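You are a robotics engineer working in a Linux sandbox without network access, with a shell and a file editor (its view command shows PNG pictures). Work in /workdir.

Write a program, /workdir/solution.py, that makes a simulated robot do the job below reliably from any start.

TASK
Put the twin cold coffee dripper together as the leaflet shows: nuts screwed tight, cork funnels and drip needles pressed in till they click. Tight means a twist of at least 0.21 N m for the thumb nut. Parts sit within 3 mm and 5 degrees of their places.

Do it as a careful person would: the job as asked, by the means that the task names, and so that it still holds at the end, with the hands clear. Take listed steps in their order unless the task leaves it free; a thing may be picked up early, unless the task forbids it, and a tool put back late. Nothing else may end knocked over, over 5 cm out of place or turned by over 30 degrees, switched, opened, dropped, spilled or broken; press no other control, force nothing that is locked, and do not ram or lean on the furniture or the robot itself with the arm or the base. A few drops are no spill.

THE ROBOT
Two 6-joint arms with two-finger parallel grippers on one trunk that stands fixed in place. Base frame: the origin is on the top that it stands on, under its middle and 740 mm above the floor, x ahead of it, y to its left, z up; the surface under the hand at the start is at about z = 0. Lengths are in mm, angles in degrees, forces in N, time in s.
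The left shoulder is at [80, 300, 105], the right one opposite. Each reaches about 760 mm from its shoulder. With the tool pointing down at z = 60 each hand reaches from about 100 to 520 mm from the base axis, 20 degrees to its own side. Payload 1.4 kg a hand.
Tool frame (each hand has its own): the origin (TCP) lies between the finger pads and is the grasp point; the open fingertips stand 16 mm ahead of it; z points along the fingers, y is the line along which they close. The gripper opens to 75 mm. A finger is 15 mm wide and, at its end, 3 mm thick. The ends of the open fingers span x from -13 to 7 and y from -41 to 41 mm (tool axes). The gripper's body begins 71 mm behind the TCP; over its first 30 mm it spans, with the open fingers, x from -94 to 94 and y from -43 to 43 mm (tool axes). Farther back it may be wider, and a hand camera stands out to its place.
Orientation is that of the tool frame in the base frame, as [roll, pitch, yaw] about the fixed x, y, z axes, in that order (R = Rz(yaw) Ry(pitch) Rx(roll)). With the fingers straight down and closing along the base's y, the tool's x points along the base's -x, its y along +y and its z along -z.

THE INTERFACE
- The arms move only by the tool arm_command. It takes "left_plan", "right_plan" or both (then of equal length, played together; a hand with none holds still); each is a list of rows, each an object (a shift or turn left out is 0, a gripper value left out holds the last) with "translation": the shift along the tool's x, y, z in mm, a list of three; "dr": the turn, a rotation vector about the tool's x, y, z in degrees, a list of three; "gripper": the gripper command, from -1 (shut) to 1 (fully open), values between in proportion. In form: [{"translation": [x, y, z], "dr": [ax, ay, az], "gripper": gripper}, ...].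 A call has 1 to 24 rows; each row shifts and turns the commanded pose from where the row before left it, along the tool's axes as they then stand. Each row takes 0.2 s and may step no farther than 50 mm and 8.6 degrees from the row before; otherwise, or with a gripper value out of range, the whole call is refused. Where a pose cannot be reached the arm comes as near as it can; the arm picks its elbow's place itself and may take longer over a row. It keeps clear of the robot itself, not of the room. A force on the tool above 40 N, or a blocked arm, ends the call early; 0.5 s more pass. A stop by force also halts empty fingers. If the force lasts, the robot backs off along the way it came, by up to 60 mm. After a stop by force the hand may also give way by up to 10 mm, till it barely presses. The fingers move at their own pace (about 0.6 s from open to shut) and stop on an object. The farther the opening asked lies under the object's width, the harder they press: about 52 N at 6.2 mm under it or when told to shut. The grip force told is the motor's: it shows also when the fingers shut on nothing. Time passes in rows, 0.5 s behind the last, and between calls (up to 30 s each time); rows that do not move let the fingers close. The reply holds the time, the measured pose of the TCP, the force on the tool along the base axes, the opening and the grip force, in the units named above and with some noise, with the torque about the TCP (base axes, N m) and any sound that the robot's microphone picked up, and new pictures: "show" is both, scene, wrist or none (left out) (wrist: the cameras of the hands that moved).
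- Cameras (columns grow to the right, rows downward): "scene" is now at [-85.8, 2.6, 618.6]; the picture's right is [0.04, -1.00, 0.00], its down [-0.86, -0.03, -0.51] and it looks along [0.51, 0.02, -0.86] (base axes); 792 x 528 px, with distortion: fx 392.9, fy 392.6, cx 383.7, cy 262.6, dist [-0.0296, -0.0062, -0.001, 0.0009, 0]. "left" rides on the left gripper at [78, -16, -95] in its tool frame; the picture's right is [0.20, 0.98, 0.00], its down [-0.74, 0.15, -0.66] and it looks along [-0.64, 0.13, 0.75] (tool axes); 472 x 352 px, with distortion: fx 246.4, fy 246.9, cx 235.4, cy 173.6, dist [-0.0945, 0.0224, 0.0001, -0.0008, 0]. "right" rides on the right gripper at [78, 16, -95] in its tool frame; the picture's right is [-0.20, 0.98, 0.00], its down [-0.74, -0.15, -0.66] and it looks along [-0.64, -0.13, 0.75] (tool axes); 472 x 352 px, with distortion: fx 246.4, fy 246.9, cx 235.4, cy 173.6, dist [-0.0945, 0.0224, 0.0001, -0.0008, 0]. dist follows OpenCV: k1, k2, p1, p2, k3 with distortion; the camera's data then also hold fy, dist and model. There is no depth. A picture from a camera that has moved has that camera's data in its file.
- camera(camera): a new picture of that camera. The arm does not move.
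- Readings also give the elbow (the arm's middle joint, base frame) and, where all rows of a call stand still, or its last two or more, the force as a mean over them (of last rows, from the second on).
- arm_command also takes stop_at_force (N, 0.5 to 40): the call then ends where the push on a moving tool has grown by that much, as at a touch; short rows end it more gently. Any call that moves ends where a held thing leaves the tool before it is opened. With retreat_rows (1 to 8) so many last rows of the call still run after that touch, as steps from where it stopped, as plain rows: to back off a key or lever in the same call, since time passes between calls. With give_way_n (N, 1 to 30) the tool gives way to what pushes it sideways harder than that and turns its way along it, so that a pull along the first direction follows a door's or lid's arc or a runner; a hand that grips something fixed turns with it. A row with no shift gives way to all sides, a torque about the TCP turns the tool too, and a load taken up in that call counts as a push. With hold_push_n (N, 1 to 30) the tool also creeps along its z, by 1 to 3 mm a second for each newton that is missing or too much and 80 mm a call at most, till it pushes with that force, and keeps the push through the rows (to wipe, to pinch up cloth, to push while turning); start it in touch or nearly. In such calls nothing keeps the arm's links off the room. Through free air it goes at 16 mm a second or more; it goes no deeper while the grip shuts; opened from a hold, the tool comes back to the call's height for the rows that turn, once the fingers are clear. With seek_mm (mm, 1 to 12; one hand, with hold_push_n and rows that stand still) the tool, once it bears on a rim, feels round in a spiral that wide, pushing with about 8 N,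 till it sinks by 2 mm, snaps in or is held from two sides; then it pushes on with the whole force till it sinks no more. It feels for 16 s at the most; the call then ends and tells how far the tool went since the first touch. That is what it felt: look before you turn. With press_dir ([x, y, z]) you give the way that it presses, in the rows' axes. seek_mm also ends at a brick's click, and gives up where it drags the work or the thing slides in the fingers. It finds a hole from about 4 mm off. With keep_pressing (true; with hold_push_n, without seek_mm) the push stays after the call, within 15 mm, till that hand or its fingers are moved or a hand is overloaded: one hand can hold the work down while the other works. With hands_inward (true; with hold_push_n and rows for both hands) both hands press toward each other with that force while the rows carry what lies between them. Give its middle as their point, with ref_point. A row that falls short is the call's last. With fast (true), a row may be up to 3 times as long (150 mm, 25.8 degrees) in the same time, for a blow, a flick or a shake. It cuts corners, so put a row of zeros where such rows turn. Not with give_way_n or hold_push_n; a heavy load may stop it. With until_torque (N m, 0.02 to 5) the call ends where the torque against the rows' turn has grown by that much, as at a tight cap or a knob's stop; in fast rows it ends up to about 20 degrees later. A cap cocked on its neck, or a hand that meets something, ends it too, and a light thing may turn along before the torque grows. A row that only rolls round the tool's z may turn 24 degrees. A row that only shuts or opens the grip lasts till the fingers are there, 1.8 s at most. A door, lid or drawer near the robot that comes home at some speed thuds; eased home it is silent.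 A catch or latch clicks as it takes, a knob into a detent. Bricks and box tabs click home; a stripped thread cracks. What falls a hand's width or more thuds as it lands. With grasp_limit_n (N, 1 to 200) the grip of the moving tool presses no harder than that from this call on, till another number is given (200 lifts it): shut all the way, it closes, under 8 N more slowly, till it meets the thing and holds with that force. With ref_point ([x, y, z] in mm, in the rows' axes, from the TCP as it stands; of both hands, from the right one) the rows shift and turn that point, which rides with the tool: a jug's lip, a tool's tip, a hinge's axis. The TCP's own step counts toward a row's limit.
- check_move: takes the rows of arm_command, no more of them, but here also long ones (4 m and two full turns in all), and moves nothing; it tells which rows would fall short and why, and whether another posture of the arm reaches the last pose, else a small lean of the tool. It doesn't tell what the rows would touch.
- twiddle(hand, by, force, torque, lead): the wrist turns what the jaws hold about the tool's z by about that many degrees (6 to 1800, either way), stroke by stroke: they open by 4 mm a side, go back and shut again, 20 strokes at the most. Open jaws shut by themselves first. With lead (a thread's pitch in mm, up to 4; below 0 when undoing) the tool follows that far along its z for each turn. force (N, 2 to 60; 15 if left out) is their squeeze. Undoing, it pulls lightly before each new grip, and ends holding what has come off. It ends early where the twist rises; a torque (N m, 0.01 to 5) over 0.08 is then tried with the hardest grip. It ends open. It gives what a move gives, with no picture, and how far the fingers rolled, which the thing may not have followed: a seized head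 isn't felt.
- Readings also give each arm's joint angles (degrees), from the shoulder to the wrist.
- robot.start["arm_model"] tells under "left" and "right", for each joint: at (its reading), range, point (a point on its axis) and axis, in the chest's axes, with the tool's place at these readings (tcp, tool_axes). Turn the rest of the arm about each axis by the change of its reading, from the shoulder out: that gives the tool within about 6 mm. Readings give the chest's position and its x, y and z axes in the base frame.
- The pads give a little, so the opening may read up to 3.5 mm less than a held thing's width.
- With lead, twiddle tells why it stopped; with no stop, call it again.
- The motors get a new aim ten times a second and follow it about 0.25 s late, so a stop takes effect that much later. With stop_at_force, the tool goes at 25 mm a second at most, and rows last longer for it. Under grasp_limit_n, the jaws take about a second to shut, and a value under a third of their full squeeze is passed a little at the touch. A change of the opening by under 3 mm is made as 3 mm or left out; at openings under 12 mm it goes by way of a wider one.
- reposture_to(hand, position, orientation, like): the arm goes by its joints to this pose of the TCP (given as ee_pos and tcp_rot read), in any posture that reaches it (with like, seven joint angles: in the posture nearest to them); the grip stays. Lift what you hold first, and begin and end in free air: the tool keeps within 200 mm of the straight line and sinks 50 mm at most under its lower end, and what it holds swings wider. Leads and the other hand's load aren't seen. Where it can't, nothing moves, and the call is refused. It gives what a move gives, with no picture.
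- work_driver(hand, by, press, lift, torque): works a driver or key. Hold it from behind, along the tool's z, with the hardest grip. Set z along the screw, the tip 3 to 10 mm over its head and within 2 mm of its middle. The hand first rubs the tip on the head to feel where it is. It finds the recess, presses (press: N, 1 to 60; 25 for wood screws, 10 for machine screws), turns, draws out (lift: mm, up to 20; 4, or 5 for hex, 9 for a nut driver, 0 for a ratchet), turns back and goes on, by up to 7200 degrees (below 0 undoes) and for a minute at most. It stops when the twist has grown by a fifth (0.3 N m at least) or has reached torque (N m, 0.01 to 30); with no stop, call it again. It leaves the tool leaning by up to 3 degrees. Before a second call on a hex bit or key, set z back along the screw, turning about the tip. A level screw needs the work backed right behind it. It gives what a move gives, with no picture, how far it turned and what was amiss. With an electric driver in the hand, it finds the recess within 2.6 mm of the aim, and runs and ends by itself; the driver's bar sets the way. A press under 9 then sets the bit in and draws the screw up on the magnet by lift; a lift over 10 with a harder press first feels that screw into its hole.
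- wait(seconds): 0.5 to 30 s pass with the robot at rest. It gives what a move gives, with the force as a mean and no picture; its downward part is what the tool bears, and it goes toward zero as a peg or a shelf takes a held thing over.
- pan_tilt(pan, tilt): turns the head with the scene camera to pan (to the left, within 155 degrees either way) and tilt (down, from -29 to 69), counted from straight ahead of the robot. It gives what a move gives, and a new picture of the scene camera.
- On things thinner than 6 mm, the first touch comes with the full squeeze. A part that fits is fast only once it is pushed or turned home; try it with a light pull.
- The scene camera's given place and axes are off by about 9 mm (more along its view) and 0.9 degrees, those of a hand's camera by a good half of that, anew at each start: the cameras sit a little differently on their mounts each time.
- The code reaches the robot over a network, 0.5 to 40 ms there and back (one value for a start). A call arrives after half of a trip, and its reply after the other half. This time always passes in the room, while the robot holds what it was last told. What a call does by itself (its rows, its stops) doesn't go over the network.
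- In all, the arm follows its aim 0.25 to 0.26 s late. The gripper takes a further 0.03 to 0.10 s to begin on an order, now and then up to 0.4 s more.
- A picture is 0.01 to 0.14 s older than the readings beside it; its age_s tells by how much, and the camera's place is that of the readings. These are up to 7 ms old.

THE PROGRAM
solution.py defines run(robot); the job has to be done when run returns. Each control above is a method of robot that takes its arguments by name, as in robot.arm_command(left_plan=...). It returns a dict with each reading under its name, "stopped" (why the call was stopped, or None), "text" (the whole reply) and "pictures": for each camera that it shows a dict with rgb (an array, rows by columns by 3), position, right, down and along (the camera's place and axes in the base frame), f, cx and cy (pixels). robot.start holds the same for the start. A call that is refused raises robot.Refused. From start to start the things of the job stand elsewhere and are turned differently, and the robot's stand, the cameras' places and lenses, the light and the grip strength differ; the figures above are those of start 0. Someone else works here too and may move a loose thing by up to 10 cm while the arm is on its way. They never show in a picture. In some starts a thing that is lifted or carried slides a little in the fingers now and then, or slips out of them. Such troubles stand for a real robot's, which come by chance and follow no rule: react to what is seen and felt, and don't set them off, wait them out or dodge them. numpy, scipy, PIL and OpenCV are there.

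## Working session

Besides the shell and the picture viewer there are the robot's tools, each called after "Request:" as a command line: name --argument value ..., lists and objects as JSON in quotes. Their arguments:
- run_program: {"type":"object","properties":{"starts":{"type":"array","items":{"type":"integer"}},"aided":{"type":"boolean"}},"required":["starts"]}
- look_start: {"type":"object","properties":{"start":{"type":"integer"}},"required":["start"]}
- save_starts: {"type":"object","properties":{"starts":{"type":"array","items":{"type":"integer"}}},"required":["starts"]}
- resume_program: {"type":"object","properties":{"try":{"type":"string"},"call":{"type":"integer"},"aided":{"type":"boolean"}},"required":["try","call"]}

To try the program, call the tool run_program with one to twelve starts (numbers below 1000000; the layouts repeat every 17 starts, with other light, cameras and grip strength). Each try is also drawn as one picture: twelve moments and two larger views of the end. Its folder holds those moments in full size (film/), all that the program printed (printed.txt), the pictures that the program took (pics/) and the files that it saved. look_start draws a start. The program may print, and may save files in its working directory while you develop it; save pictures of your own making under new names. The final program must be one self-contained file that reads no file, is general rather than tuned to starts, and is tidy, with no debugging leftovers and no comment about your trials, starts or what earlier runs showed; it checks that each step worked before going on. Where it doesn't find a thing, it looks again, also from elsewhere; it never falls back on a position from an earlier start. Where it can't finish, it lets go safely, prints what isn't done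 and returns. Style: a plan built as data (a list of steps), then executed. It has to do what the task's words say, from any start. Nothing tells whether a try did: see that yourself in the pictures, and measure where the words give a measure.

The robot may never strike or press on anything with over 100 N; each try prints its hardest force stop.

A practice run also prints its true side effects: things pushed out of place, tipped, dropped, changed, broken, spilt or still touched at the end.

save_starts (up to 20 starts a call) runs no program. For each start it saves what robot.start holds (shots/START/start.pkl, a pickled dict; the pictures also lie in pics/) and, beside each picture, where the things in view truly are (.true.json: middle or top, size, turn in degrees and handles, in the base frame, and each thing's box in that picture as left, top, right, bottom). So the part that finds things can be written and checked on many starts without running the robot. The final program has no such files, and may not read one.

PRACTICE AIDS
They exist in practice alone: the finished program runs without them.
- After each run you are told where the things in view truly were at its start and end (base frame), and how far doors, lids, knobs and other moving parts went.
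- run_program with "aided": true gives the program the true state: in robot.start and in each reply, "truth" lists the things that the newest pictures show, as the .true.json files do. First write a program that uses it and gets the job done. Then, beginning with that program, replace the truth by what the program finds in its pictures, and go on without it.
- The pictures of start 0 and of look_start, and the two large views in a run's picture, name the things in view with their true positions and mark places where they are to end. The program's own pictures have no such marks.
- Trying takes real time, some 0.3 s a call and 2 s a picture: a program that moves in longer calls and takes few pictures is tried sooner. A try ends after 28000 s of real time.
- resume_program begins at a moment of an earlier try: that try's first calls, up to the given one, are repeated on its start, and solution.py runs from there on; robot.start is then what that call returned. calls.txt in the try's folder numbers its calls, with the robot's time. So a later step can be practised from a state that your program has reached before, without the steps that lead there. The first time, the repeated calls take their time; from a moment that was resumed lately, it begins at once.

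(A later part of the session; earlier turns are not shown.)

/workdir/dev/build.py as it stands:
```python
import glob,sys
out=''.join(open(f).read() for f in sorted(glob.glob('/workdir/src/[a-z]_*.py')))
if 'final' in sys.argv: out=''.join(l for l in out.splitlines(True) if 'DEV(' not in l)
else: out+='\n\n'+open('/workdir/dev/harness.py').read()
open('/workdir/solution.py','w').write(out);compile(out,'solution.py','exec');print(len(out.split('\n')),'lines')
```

```bash
cd /workdir && python3 dev/build.py final && python3 -m py_compile solution.py && wc -l solution.py && grep -n "DEV" solution.py | head; grep -n -i -E "trial|start [0-9]|earlier run|debug" solution.py | head -20; cp solution.py /tmp/final_071.py; cp -r src /tmp/src_ctx21a
```

```text
2711 lines
2710 solution.py
556:    def relative(trial):
557:        assign(trial)
1229:    trials = [Thing("nut", shift(*nut.middle[:2]) @ stance) for stance in all_stances("nut", level)]
1230:    return max([nut] + trials, key=lambda trial: np.mean([overlap(view, trial, others) for view in views]) + 0.015 * trial.upright)
1245:    views, frame, trials = [view.suited_to(thing.kind) for view in views], shift(*thing.middle), []
1248:            trial = thing.close_up(frame @ turn(Z, yaw) @ inv(frame) @ thing.pose)
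1249:            align(views, [trial], others, frame, np.minimum(spread, 700 / thing.shape.extent), (4, 3, 2, 1.5), search=True)
1250:            support = sum(view.support(trial, others) for view in views)
1251:            tint = sum(closed_end(view, trial) for view in views if thing.shape.clear and not thing.upright)
1252:            outline = sum(overlap(view, trial, others) for view in views if thing.kind == "nut" and not thing.upright)
1253:            trials.append((trust * (support + 60) + 40 * tint + 300 * outline, trial))
1254:    return Thing(thing.kind, max(trials, key=lambda trial: trial[0])[1].pose)
1263:    for trial in thing.close_up(), thing.close_up(turned):
1264:        align(views, [trial], others, shift(*trial.middle), [3, 3, 1.2, 0, 0, 0], (4, 3, 2, 1.5), search=True)
1265:        fits.append(np.sum([(view.support(trial, others), view.bears_out(trial, others)) for view in views], 0))
1291:        trial = Thing(thing.kind, frame @ nudge(start) @ inv(frame) @ thing.pose)
1292:        step = start + align([view], [trial], others, frame, [0.6, 0.5, 0.6, 0.5, 1, 0.5], (2, 1.5))
1293:        return view.support(trial, others), step, trial
1640:        for trust, trial in [(1.05, suspect)] + likeliest_stances(views, suspect.kind, suspect.middle, levels, self.things):
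1641:            seen, credit = self.examine(views, stance_by_outline(views, trial, self.things) if trial.kind == "nut" else trial)
```

Request:
run_program --starts '[99,100,101,102,103,104,105,106,107,108]'

```text
start 99: the program ran to its end; ended at 1137 s after 553 calls; force stops 0; side effects: none; picture: runs/071_start99/film.png
truly, at the start (base frame, mm): dripper shelf middle [245.0, 270.0, 17.0], turned -90.0 degrees; dripper leg middle [490.0, 320.0, 76.0], turned -90.0 degrees; coffee flask middle [321.0, 595.0, 36.0], turned 24.0 degrees; grounds cup middle [472.0, 596.0, 34.0], turned 162.0 degrees; mesh filter middle [253.0, 502.0, 30.0], turned 87.0 degrees; water tank middle [588.0, 541.0, 48.0], turned 108.0 degrees; tank lid middle [409.0, 469.0, 8.0], turned 70.0 degrees; dripper leg middle [490.0, 220.0, 76.0], turned -90.0 degrees; coffee flask middle [364.0, 56.0, 36.0], turned 1.0 degrees; grounds cup middle [343.0, -46.0, 34.0], turned -60.0 degrees; mesh filter middle [489.0, 141.0, 30.0], turned -91.0 degrees; water tank middle [451.0, 63.0, 48.0], turned -82.0 degrees; tank lid middle [149.0, -10.0, 8.0], turned 108.0 degrees; cork funnel middle [75.0, 496.0, 8.0], turned -133.0 degrees; thumb nut middle [308.0, 456.0, 8.0], turned 174.0 degrees; drip needle middle [230.0, 83.0, 52.0], turned 90.0 degrees
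truly, at the end (base frame, mm): dripper shelf middle [370.0, 270.0, 131.0], turned -90.0 degrees; dripper leg middle [370.0, 385.0, 80.0], turned -91.0 degrees; coffee flask middle [369.0, 220.0, 55.0], turned -46.0 degrees; grounds cup middle [371.0, 220.0, 152.0], turned 52.0 degrees; water tank middle [372.0, 220.0, 226.0], turned 119.0 degrees; tank lid middle [372.0, 221.0, 275.0], turned 100.0 degrees; dripper leg middle [370.0, 155.0, 80.0], turned -90.0 degrees; coffee flask middle [371.0, 320.0, 55.0], turned 31.0 degrees; grounds cup middle [370.0, 319.0, 152.0], turned 28.0 degrees; water tank middle [371.0, 318.0, 226.0], turned -59.0 degrees; tank lid middle [371.0, 318.0, 275.0], turned 166.0 degrees; cork funnel middle [371.0, 320.0, 92.0], turned 137.0 degrees; thumb nut middle [370.0, 385.0, 144.0], turned 155.0 degrees; drip needle middle [371.0, 318.0, 256.0], turned 132.0 degrees; cork funnel middle [369.0, 220.0, 92.0], turned -111.0 degrees; thumb nut middle [370.0, 155.0, 144.0], turned 9.0 degrees

start 100: the program ran to its end; ended at 1084 s after 506 calls; force stops 0; side effects: none; picture: runs/071_start100/film.png
truly, at the start (base frame, mm): dripper shelf middle [245.0, 170.0, 17.0], turned -90.0 degrees; dripper leg middle [490.0, 220.0, 76.0], turned -90.0 degrees; coffee flask middle [185.0, 427.0, 36.0], turned -37.0 degrees; grounds cup middle [514.0, 551.0, 34.0], turned -114.0 degrees; mesh filter middle [266.0, 544.0, 30.0], turned 178.0 degrees; water tank middle [304.0, 373.0, 48.0], turned 159.0 degrees; tank lid middle [548.0, 437.0, 8.0], turned 160.0 degrees; dripper leg middle [490.0, 120.0, 76.0], turned -90.0 degrees; coffee flask middle [54.0, 100.0, 36.0], turned 1.0 degrees; grounds cup middle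 [368.0, -137.0, 34.0], turned 44.0 degrees; mesh filter middle [479.0, -15.0, 30.0], turned -82.0 degrees; water tank middle [553.0, -165.0, 48.0], turned 84.0 degrees; tank lid middle [352.0, -40.0, 8.0], turned -127.0 degrees; cork funnel middle [452.0, 442.0, 8.0], turned 168.0 degrees; thumb nut middle [166.0, 264.0, 8.0], turned 162.0 degrees; drip needle middle [230.0, -17.0, 52.0], turned 90.0 degrees
truly, at the end (base frame, mm): dripper shelf middle [369.0, 169.0, 131.0], turned -90.0 degrees; dripper leg middle [370.0, 285.0, 80.0], turned -90.0 degrees; coffee flask middle [371.0, 220.0, 55.0], turned -117.0 degrees; grounds cup middle [370.0, 120.0, 152.0], turned 126.0 degrees; water tank middle [369.0, 219.0, 226.0], turned 129.0 degrees; tank lid middle [370.0, 119.0, 275.0], turned 109.0 degrees; dripper leg middle [370.0, 55.0, 80.0], turned -90.0 degrees; coffee flask middle [369.0, 120.0, 55.0], turned 41.0 degrees; grounds cup middle [369.0, 219.0, 152.0], turned 115.0 degrees; water tank middle [371.0, 119.0, 226.0], turned 115.0 degrees; tank lid middle [370.0, 218.0, 275.0], turned -157.0 degrees; cork funnel middle [369.0, 120.0, 92.0], turned 137.0 degrees; thumb nut middle [370.0, 55.0, 144.0], turned 116.0 degrees; drip needle middle [369.0, 219.0, 256.0], turned 130.0 degrees; cork funnel middle [371.0, 220.0, 92.0], turned 130.0 degrees; thumb nut middle [370.0, 285.0, 144.0], turned -141.0 degrees

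start 101: the program ran to its end; ended at 1296 s after 579 calls; force stops 0; side effects: none; picture: runs/071_start101/film.png
truly, at the start (base frame, mm): dripper shelf middle [245.0, 270.0, 17.0], turned -90.0 degrees; dripper leg middle [490.0, 320.0, 76.0], turned -90.0 degrees; coffee flask middle [279.0, 643.0, 36.0], turned 8.0 degrees; grounds cup middle [119.0, 487.0, 34.0], turned 65.0 degrees; mesh filter middle [396.0, 480.0, 30.0], turned 103.0 degrees; water tank middle [481.0, 470.0, 48.0], turned -125.0 degrees; tank lid middle [500.0, 586.0, 8.0], turned 31.0 degrees; dripper leg middle [490.0, 220.0, 76.0], turned -90.0 degrees; coffee flask middle [134.0, -31.0, 36.0], turned 81.0 degrees; grounds cup middle [372.0, 64.0, 34.0], turned 167.0 degrees; mesh filter middle [236.0, -35.0, 30.0], turned 154.0 degrees; water tank middle [579.0, -7.0, 48.0], turned 132.0 degrees; tank lid middle [476.0, 147.0, 8.0], turned 161.0 degrees; cork funnel middle [309.0, 551.0, 8.0], turned -173.0 degrees; thumb nut middle [411.0, 550.0, 8.0], turned -92.0 degrees; drip needle middle [230.0, 83.0, 52.0], turned 90.0 degrees
truly, at the end (base frame, mm): dripper shelf middle [371.0, 269.0, 131.0], turned -90.0 degrees; dripper leg middle [370.0, 385.0, 80.0], turned -90.0 degrees; coffee flask middle [369.0, 221.0, 55.0], turned -22.0 degrees; grounds cup middle [372.0, 319.0, 152.0], turned -25.0 degrees; water tank middle [372.0, 319.0, 226.0], turned -125.0 degrees; tank lid middle [372.0, 319.0, 275.0], turned -68.0 degrees; dripper leg middle [370.0, 155.0, 80.0], turned -90.0 degrees; coffee flask middle [371.0, 319.0, 55.0], turned -179.0 degrees; grounds cup middle [372.0, 219.0, 152.0], turned 114.0 degrees; water tank middle [372.0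, 219.0, 226.0], turned 121.0 degrees; tank lid middle [373.0, 220.0, 275.0], turned -120.0 degrees; cork funnel middle [369.0, 221.0, 92.0], turned -132.0 degrees; thumb nut middle [370.0, 385.0, 144.0], turned -154.0 degrees; drip needle middle [372.0, 319.0, 256.0], turned 133.0 degrees; cork funnel middle [371.0, 319.0, 92.0], turned 68.0 degrees; thumb nut middle [370.0, 155.0, 144.0], turned -117.0 degrees

start 102: the program ran to its end; ended at 1213 s after 553 calls; force stops 0; side effects: none; picture: runs/071_start102/film.png
truly, at the start (base frame, mm): dripper shelf middle [245.0, -30.0, 17.0], turned -90.0 degrees; dripper leg middle [490.0, 20.0, 76.0], turned -90.0 degrees; coffee flask middle [113.0, -52.0, 36.0], turned -65.0 degrees; grounds cup middle [398.0, 277.0, 34.0], turned -13.0 degrees; mesh filter middle [231.0, 335.0, 30.0], turned 12.0 degrees; water tank middle [506.0, 275.0, 48.0], turned -175.0 degrees; tank lid middle [464.0, 172.0, 8.0], turned 104.0 degrees; dripper leg middle [490.0, -80.0, 76.0], turned -90.0 degrees; coffee flask middle [235.0, -333.0, 36.0], turned -85.0 degrees; grounds cup middle [339.0, -254.0, 34.0], turned -24.0 degrees; mesh filter middle [132.0, -232.0, 30.0], turned -8.0 degrees; water tank middle [653.0, -326.0, 48.0], turned -99.0 degrees; tank lid middle [477.0, -155.0, 8.0], turned -170.0 degrees; cork funnel middle [106.0, 101.0, 8.0], turned 166.0 degrees; thumb nut middle [200.0, 244.0, 8.0], turned -12.0 degrees; drip needle middle [230.0, -217.0, 52.0], turned 90.0 degrees
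truly, at the end (base frame, mm): dripper shelf middle [370.0, -31.0, 131.0], turned -90.0 degrees; dripper leg middle [370.0, -145.0, 80.0], turned -91.0 degrees; coffee flask middle [371.0, 20.0, 55.0], turned -95.0 degrees; grounds cup middle [371.0, -81.0, 152.0], turned -122.0 degrees; water tank middle [371.0, 19.0, 226.0], turned 124.0 degrees; tank lid middle [371.0, 19.0, 275.0], turned 93.0 degrees; dripper leg middle [370.0, 85.0, 80.0], turned -90.0 degrees; coffee flask middle [371.0, -81.0, 55.0], turned -16.0 degrees; grounds cup middle [370.0, 19.0, 152.0], turned 45.0 degrees; water tank middle [371.0, -81.0, 226.0], turned -93.0 degrees; tank lid middle [373.0, -80.0, 278.0], turned 119.0 degrees; cork funnel middle [371.0, 20.0, 92.0], turned 126.0 degrees; thumb nut middle [370.0, 85.0, 144.0], turned -55.0 degrees; drip needle middle [371.0, 19.0, 256.0], turned 119.0 degrees; cork funnel middle [371.0, -81.0, 92.0], turned 118.0 degrees; thumb nut middle [370.0, -145.0, 144.0], turned -145.0 degrees

start 103: the program ran to its end; ended at 1188 s after 548 calls; force stops 0; side effects: none; picture: runs/071_start103/film.png
truly, at the start (base frame, mm): dripper shelf middle [245.0, 70.0, 17.0], turned -90.0 degrees; dripper leg middle [490.0, 120.0, 76.0], turned -90.0 degrees; coffee flask middle [147.0, 184.0, 36.0], turned -118.0 degrees; grounds cup middle [475.0, 242.0, 34.0], turned -118.0 degrees; mesh filter middle [391.0, 309.0, 30.0], turned 91.0 degrees; water tank middle [492.0, 355.0, 48.0], turned 171.0 degrees; dripper leg middle [490.0, 20.0, 76.0], turned -90.0 degrees; coffee flask middle [131.0, -148.0, 36.0], turned -85.0 degrees; grounds cup middle [316.0, -143.0, 34.0], turned -120.0 degrees; mesh filter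 middle [425.0, -168.0, 30.0], turned -16.0 degrees; water tank middle [473.0, -77.0, 48.0], turned -8.0 degrees; tank lid middle [291.0, -237.0, 8.0], turned -163.0 degrees; cork funnel middle [284.0, 276.0, 8.0], turned 101.0 degrees; thumb nut middle [199.0, 304.0, 8.0], turned 66.0 degrees; drip needle middle [230.0, -117.0, 52.0], turned 90.0 degrees; cork funnel middle [619.0, -220.0, 8.0], turned -66.0 degrees
truly, at the end (base frame, mm): dripper shelf middle [370.0, 70.0, 131.0], turned -89.0 degrees; dripper leg middle [370.0, 185.0, 80.0], turned -90.0 degrees; coffee flask middle [370.0, 21.0, 55.0], turned -140.0 degrees; grounds cup middle [371.0, 21.0, 152.0], turned -146.0 degrees; water tank middle [371.0, 120.0, 226.0], turned 111.0 degrees; tank lid middle [371.0, 119.0, 275.0], turned 76.0 degrees; dripper leg middle [370.0, -45.0, 80.0], turned -90.0 degrees; coffee flask middle [370.0, 120.0, 55.0], turned -36.0 degrees; grounds cup middle [370.0, 121.0, 152.0], turned -85.0 degrees; water tank middle [371.0, 21.0, 226.0], turned -27.0 degrees; tank lid middle [372.0, 22.0, 275.0], turned -113.0 degrees; cork funnel middle [370.0, 120.0, 92.0], turned 72.0 degrees; thumb nut middle [370.0, 185.0, 144.0], turned 11.0 degrees; drip needle middle [371.0, 120.0, 256.0], turned 134.0 degrees; cork funnel middle [370.0, 21.0, 92.0], turned 12.0 degrees; thumb nut middle [370.0, -45.0, 144.0], turned 6.0 degrees

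start 104: the program ran to its end; ended at 1183 s after 545 calls; force stops 0; side effects: none; picture: runs/071_start104/film.png
truly, at the start (base frame, mm): dripper shelf middle [245.0, 70.0, 17.0], turned -90.0 degrees; dripper leg middle [490.0, 120.0, 76.0], turned -90.0 degrees; coffee flask middle [132.0, 145.0, 36.0], turned 112.0 degrees; grounds cup middle [560.0, 452.0, 34.0], turned -27.0 degrees; mesh filter middle [481.0, 207.0, 30.0], turned 110.0 degrees; water tank middle [289.0, 406.0, 48.0], turned -1.0 degrees; tank lid middle [273.0, 300.0, 8.0], turned -64.0 degrees; dripper leg middle [490.0, 20.0, 76.0], turned -90.0 degrees; coffee flask middle [673.0, -226.0, 36.0], turned 113.0 degrees; grounds cup middle [480.0, -226.0, 34.0], turned 100.0 degrees; mesh filter middle [576.0, -207.0, 30.0], turned 156.0 degrees; water tank middle [334.0, -258.0, 48.0], turned -173.0 degrees; tank lid middle [372.0, -126.0, 8.0], turned 105.0 degrees; cork funnel middle [166.0, 247.0, 8.0], turned -10.0 degrees; thumb nut middle [455.0, 301.0, 8.0], turned -140.0 degrees; drip needle middle [230.0, -117.0, 52.0], turned 90.0 degrees
truly, at the end (base frame, mm): dripper shelf middle [371.0, 69.0, 131.0], turned -90.0 degrees; dripper leg middle [370.0, 185.0, 80.0], turned -90.0 degrees; coffee flask middle [371.0, 120.0, 55.0], turned 112.0 degrees; grounds cup middle [371.0, 19.0, 152.0], turned -144.0 degrees; water tank middle [372.0, 119.0, 226.0], turned -60.0 degrees; tank lid middle [372.0, 119.0, 275.0], turned -124.0 degrees; dripper leg middle [370.0, -45.0, 80.0], turned -91.0 degrees; coffee flask middle [371.0, 21.0, 55.0], turned 161.0 degrees; grounds cup middle [372.0, 119.0, 152.0], turned 160.0 degrees; water tank middle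 [371.0, 20.0, 226.0], turned -163.0 degrees; tank lid middle [372.0, 19.0, 275.0], turned 105.0 degrees; cork funnel middle [371.0, 21.0, 92.0], turned -20.0 degrees; thumb nut middle [370.0, -45.0, 144.0], turned 148.0 degrees; drip needle middle [372.0, 119.0, 256.0], turned 151.0 degrees; cork funnel middle [371.0, 120.0, 92.0], turned -11.0 degrees; thumb nut middle [370.0, 185.0, 144.0], turned -84.0 degrees

start 105: the program ran to its end; ended at 1286 s after 585 calls; force stops 0; side effects: none; picture: runs/071_start105/film.png
truly, at the start (base frame, mm): dripper shelf middle [245.0, 270.0, 17.0], turned -90.0 degrees; dripper leg middle [490.0, 320.0, 76.0], turned -90.0 degrees; coffee flask middle [464.0, 511.0, 36.0], turned -108.0 degrees; grounds cup middle [537.0, 651.0, 34.0], turned 123.0 degrees; mesh filter middle [361.0, 496.0, 30.0], turned 90.0 degrees; water tank middle [549.0, 530.0, 48.0], turned 88.0 degrees; tank lid middle [484.0, 407.0, 8.0], turned -155.0 degrees; dripper leg middle [490.0, 220.0, 76.0], turned -90.0 degrees; coffee flask middle [314.0, -58.0, 36.0], turned 2.0 degrees; grounds cup middle [407.0, -22.0, 34.0], turned -90.0 degrees; mesh filter middle [141.0, -57.0, 30.0], turned 78.0 degrees; water tank middle [485.0, 17.0, 48.0], turned 166.0 degrees; tank lid middle [610.0, -41.0, 8.0], turned 166.0 degrees; cork funnel middle [193.0, 475.0, 8.0], turned 160.0 degrees; drip needle middle [230.0, 83.0, 52.0], turned 90.0 degrees; cork funnel middle [392.0, 58.0, 8.0], turned 76.0 degrees
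truly, at the end (base frame, mm): dripper shelf middle [370.0, 270.0, 131.0], turned -90.0 degrees; dripper leg middle [370.0, 385.0, 80.0], turned -90.0 degrees; coffee flask middle [371.0, 320.0, 55.0], turned -138.0 degrees; grounds cup middle [371.0, 220.0, 152.0], turned 54.0 degrees; water tank middle [372.0, 220.0, 226.0], turned 69.0 degrees; tank lid middle [371.0, 321.0, 275.0], turned -121.0 degrees; dripper leg middle [370.0, 155.0, 80.0], turned -90.0 degrees; coffee flask middle [371.0, 221.0, 55.0], turned 5.0 degrees; grounds cup middle [370.0, 320.0, 152.0], turned -49.0 degrees; water tank middle [371.0, 320.0, 226.0], turned -161.0 degrees; tank lid middle [371.0, 220.0, 275.0], turned 178.0 degrees; cork funnel middle [371.0, 320.0, 92.0], turned 100.0 degrees; thumb nut middle [370.0, 155.0, 144.0], turned -167.0 degrees; drip needle middle [371.0, 320.0, 256.0], turned 131.0 degrees; cork funnel middle [371.0, 221.0, 92.0], turned -3.0 degrees; thumb nut middle [370.0, 385.0, 144.0], turned -178.0 degrees

start 106: the program ran to its end; ended at 1349 s after 581 calls; force stops 0; side effects: none; picture: runs/071_start106/film.png
truly, at the start (base frame, mm): dripper shelf middle [245.0, -80.0, 17.0], turned -90.0 degrees; dripper leg middle [490.0, -30.0, 76.0], turned -90.0 degrees; coffee flask middle [274.0, 268.0, 36.0], turned 177.0 degrees; grounds cup middle [497.0, 208.0, 34.0], turned -56.0 degrees; mesh filter middle [482.0, 76.0, 30.0], turned -47.0 degrees; water tank middle [660.0, 225.0, 48.0], turned 151.0 degrees; tank lid middle [389.0, 198.0, 8.0], turned 87.0 degrees; dripper leg middle [490.0, -130.0, 76.0], turned -90.0 degrees; coffee flask middle [167.0, -215.0, 36.0], turned 7.0 degrees; grounds cup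 middle [380.0, -333.0, 34.0], turned -174.0 degrees; mesh filter middle [668.0, -372.0, 30.0], turned 4.0 degrees; water tank middle [479.0, -393.0, 48.0], turned 137.0 degrees; tank lid middle [482.0, -277.0, 8.0], turned 91.0 degrees; cork funnel middle [147.0, 57.0, 8.0], turned -114.0 degrees; thumb nut middle [148.0, 136.0, 8.0], turned -143.0 degrees; drip needle middle [230.0, -267.0, 52.0], turned 90.0 degrees
truly, at the end (base frame, mm): dripper shelf middle [371.0, -80.0, 131.0], turned -90.0 degrees; dripper leg middle [370.0, -195.0, 80.0], turned -90.0 degrees; coffee flask middle [370.0, -129.0, 55.0], turned 108.0 degrees; grounds cup middle [372.0, -130.0, 152.0], turned -146.0 degrees; water tank middle [372.0, -130.0, 226.0], turned 90.0 degrees; tank lid middle [374.0, -128.0, 279.0], turned 59.0 degrees; dripper leg middle [370.0, 35.0, 80.0], turned -91.0 degrees; coffee flask middle [371.0, -29.0, 55.0], turned 29.0 degrees; grounds cup middle [371.0, -30.0, 152.0], turned -124.0 degrees; water tank middle [372.0, -30.0, 226.0], turned -173.0 degrees; tank lid middle [372.0, -30.0, 275.0], turned 121.0 degrees; cork funnel middle [371.0, -29.0, 92.0], turned -95.0 degrees; thumb nut middle [370.0, 35.0, 144.0], turned -177.0 degrees; drip needle middle [372.0, -30.0, 256.0], turned 114.0 degrees; cork funnel middle [370.0, -129.0, 92.0], turned -153.0 degrees; thumb nut middle [370.0, -195.0, 144.0], turned -95.0 degrees

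start 107: the program ran to its end; ended at 1057 s after 501 calls; force stops 0; side effects: none; picture: runs/071_start107/film.png
truly, at the start (base frame, mm): dripper shelf middle [245.0, 270.0, 17.0], turned -90.0 degrees; dripper leg middle [490.0, 320.0, 76.0], turned -90.0 degrees; coffee flask middle [131.0, 473.0, 36.0], turned -120.0 degrees; grounds cup middle [317.0, 470.0, 34.0], turned 31.0 degrees; mesh filter middle [567.0, 651.0, 30.0], turned -126.0 degrees; water tank middle [486.0, 585.0, 48.0], turned -97.0 degrees; tank lid middle [406.0, 470.0, 8.0], turned -89.0 degrees; dripper leg middle [490.0, 220.0, 76.0], turned -90.0 degrees; coffee flask middle [359.0, -44.0, 36.0], turned 30.0 degrees; grounds cup middle [387.0, 54.0, 34.0], turned 128.0 degrees; mesh filter middle [299.0, 46.0, 30.0], turned -25.0 degrees; water tank middle [588.0, -4.0, 48.0], turned -177.0 degrees; tank lid middle [480.0, 44.0, 8.0], turned 106.0 degrees; cork funnel middle [275.0, 566.0, 8.0], turned -76.0 degrees; thumb nut middle [489.0, 483.0, 8.0], turned 27.0 degrees; drip needle middle [230.0, 83.0, 52.0], turned 90.0 degrees
truly, at the end (base frame, mm): dripper shelf middle [370.0, 270.0, 131.0], turned -89.0 degrees; dripper leg middle [370.0, 385.0, 80.0], turned -91.0 degrees; coffee flask middle [371.0, 321.0, 55.0], turned -150.0 degrees; grounds cup middle [371.0, 220.0, 152.0], turned 33.0 degrees; water tank middle [371.0, 320.0, 226.0], turned -176.0 degrees; tank lid middle [371.0, 219.0, 275.0], turned -70.0 degrees; dripper leg middle [370.0, 155.0, 80.0], turned -90.0 degrees; coffee flask middle [370.0, 220.0, 55.0], turned 21.0 degrees; grounds cup middle [370.0, 320.0, 152.0], turned 150.0 degrees; water tank middle [371.0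, 219.0, 226.0], turned 164.0 degrees; tank lid middle [371.0, 319.0, 275.0], turned 127.0 degrees; cork funnel middle [371.0, 321.0, 92.0], turned 124.0 degrees; thumb nut middle [370.0, 155.0, 144.0], turned -35.0 degrees; drip needle middle [371.0, 320.0, 256.0], turned 150.0 degrees; cork funnel middle [370.0, 220.0, 92.0], turned 98.0 degrees; thumb nut middle [370.0, 385.0, 144.0], turned 106.0 degrees

start 108: the program ran to its end; ended at 1187 s after 585 calls; force stops 0; side effects: none; picture: runs/071_start108/film.png
truly, at the start (base frame, mm): dripper shelf middle [245.0, -230.0, 17.0], turned -90.0 degrees; dripper leg middle [490.0, -180.0, 76.0], turned -90.0 degrees; coffee flask middle [292.0, 150.0, 36.0], turned -19.0 degrees; grounds cup middle [287.0, 54.0, 34.0], turned 3.0 degrees; mesh filter middle [122.0, -179.0, 30.0], turned -45.0 degrees; water tank middle [461.0, 97.0, 48.0], turned 34.0 degrees; tank lid middle [436.0, -18.0, 8.0], turned 61.0 degrees; dripper leg middle [490.0, -280.0, 76.0], turned -90.0 degrees; coffee flask middle [103.0, -520.0, 36.0], turned 21.0 degrees; grounds cup middle [463.0, -528.0, 34.0], turned 37.0 degrees; mesh filter middle [488.0, -447.0, 30.0], turned 82.0 degrees; water tank middle [633.0, -538.0, 48.0], turned -132.0 degrees; tank lid middle [487.0, -371.0, 8.0], turned 97.0 degrees; cork funnel middle [145.0, 115.0, 8.0], turned -126.0 degrees; thumb nut middle [157.0, -28.0, 8.0], turned 179.0 degrees; drip needle middle [230.0, -417.0, 52.0], turned 90.0 degrees
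truly, at the end (base frame, mm): dripper shelf middle [370.0, -229.0, 131.0], turned -89.0 degrees; dripper leg middle [370.0, -345.0, 80.0], turned -90.0 degrees; coffee flask middle [369.0, -280.0, 55.0], turned -57.0 degrees; grounds cup middle [371.0, -279.0, 152.0], turned -55.0 degrees; mesh filter middle [372.0, -280.0, 170.0], turned -84.0 degrees; water tank middle [370.0, -180.0, 226.0], turned -35.0 degrees; tank lid middle [370.0, -180.0, 275.0], turned 81.0 degrees; dripper leg middle [370.0, -115.0, 80.0], turned -91.0 degrees; coffee flask middle [371.0, -180.0, 55.0], turned 122.0 degrees; grounds cup middle [369.0, -180.0, 152.0], turned 83.0 degrees; mesh filter middle [370.0, -180.0, 170.0], turned 112.0 degrees; water tank middle [372.0, -279.0, 226.0], turned -131.0 degrees; tank lid middle [371.0, -279.0, 275.0], turned 66.0 degrees; cork funnel middle [371.0, -180.0, 92.0], turned 164.0 degrees; thumb nut middle [370.0, -115.0, 144.0], turned 111.0 degrees; drip needle middle [372.0, -279.0, 256.0], turned 149.0 degrees
```

```bash
cd /workdir && for s in 99 100 101 102 103 104 105 106 107 108; do echo "== $s"; cat runs/071_start$s/printed.txt; done; ls runs/071_start106 runs/071_start106/film; tail -30 runs/071_start106/calls.txt | cut -c1-260
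```

```text
== 99
== 100
== 101
== 102
== 103
== 104
== 105
== 106
== 107
== 108
runs/071_start106:
calls.txt
film
film.png
pics
printed.txt
solution.py

runs/071_start106/film:
00_0s.png
01_39s.png
02_106s.png
03_156s.png
04_251s.png
05_351s.png
06_544s.png
07_751s.png
08_932s.png
09_1088s.png
10_1190s.png
11_1349s.png
552 1285.4 s arm_command
553 1286.1 s arm_command
554 1287.7 s arm_command
555 1290.6 s arm_command
556 1297.4 s arm_command
557 1300.0 s arm_command
558 1302.3 s arm_command
559 1303.8 s arm_command
560 1304.5 s arm_command
561 1306.3 s arm_command
562 1308.8 s arm_command
563 1314.7 s arm_command
564 1315.8 s arm_command
565 1316.7 s reposture_to
566 1320.6 s arm_command
567 1322.9 s arm_command
568 1324.8 s arm_command
569 1326.2 s arm_command
570 1327.3 s arm_command
571 1328.7 s arm_command
572 1328.7 s camera
573 1330.7 s arm_command
574 1331.8 s arm_command
575 1332.5 s arm_command
576 1334.1 s arm_command
577 1337.0 s arm_command
578 1341.0 s reposture_to
579 1342.3 s arm_command
580 1347.7 s arm_command
581 1349.3 s arm_command
```

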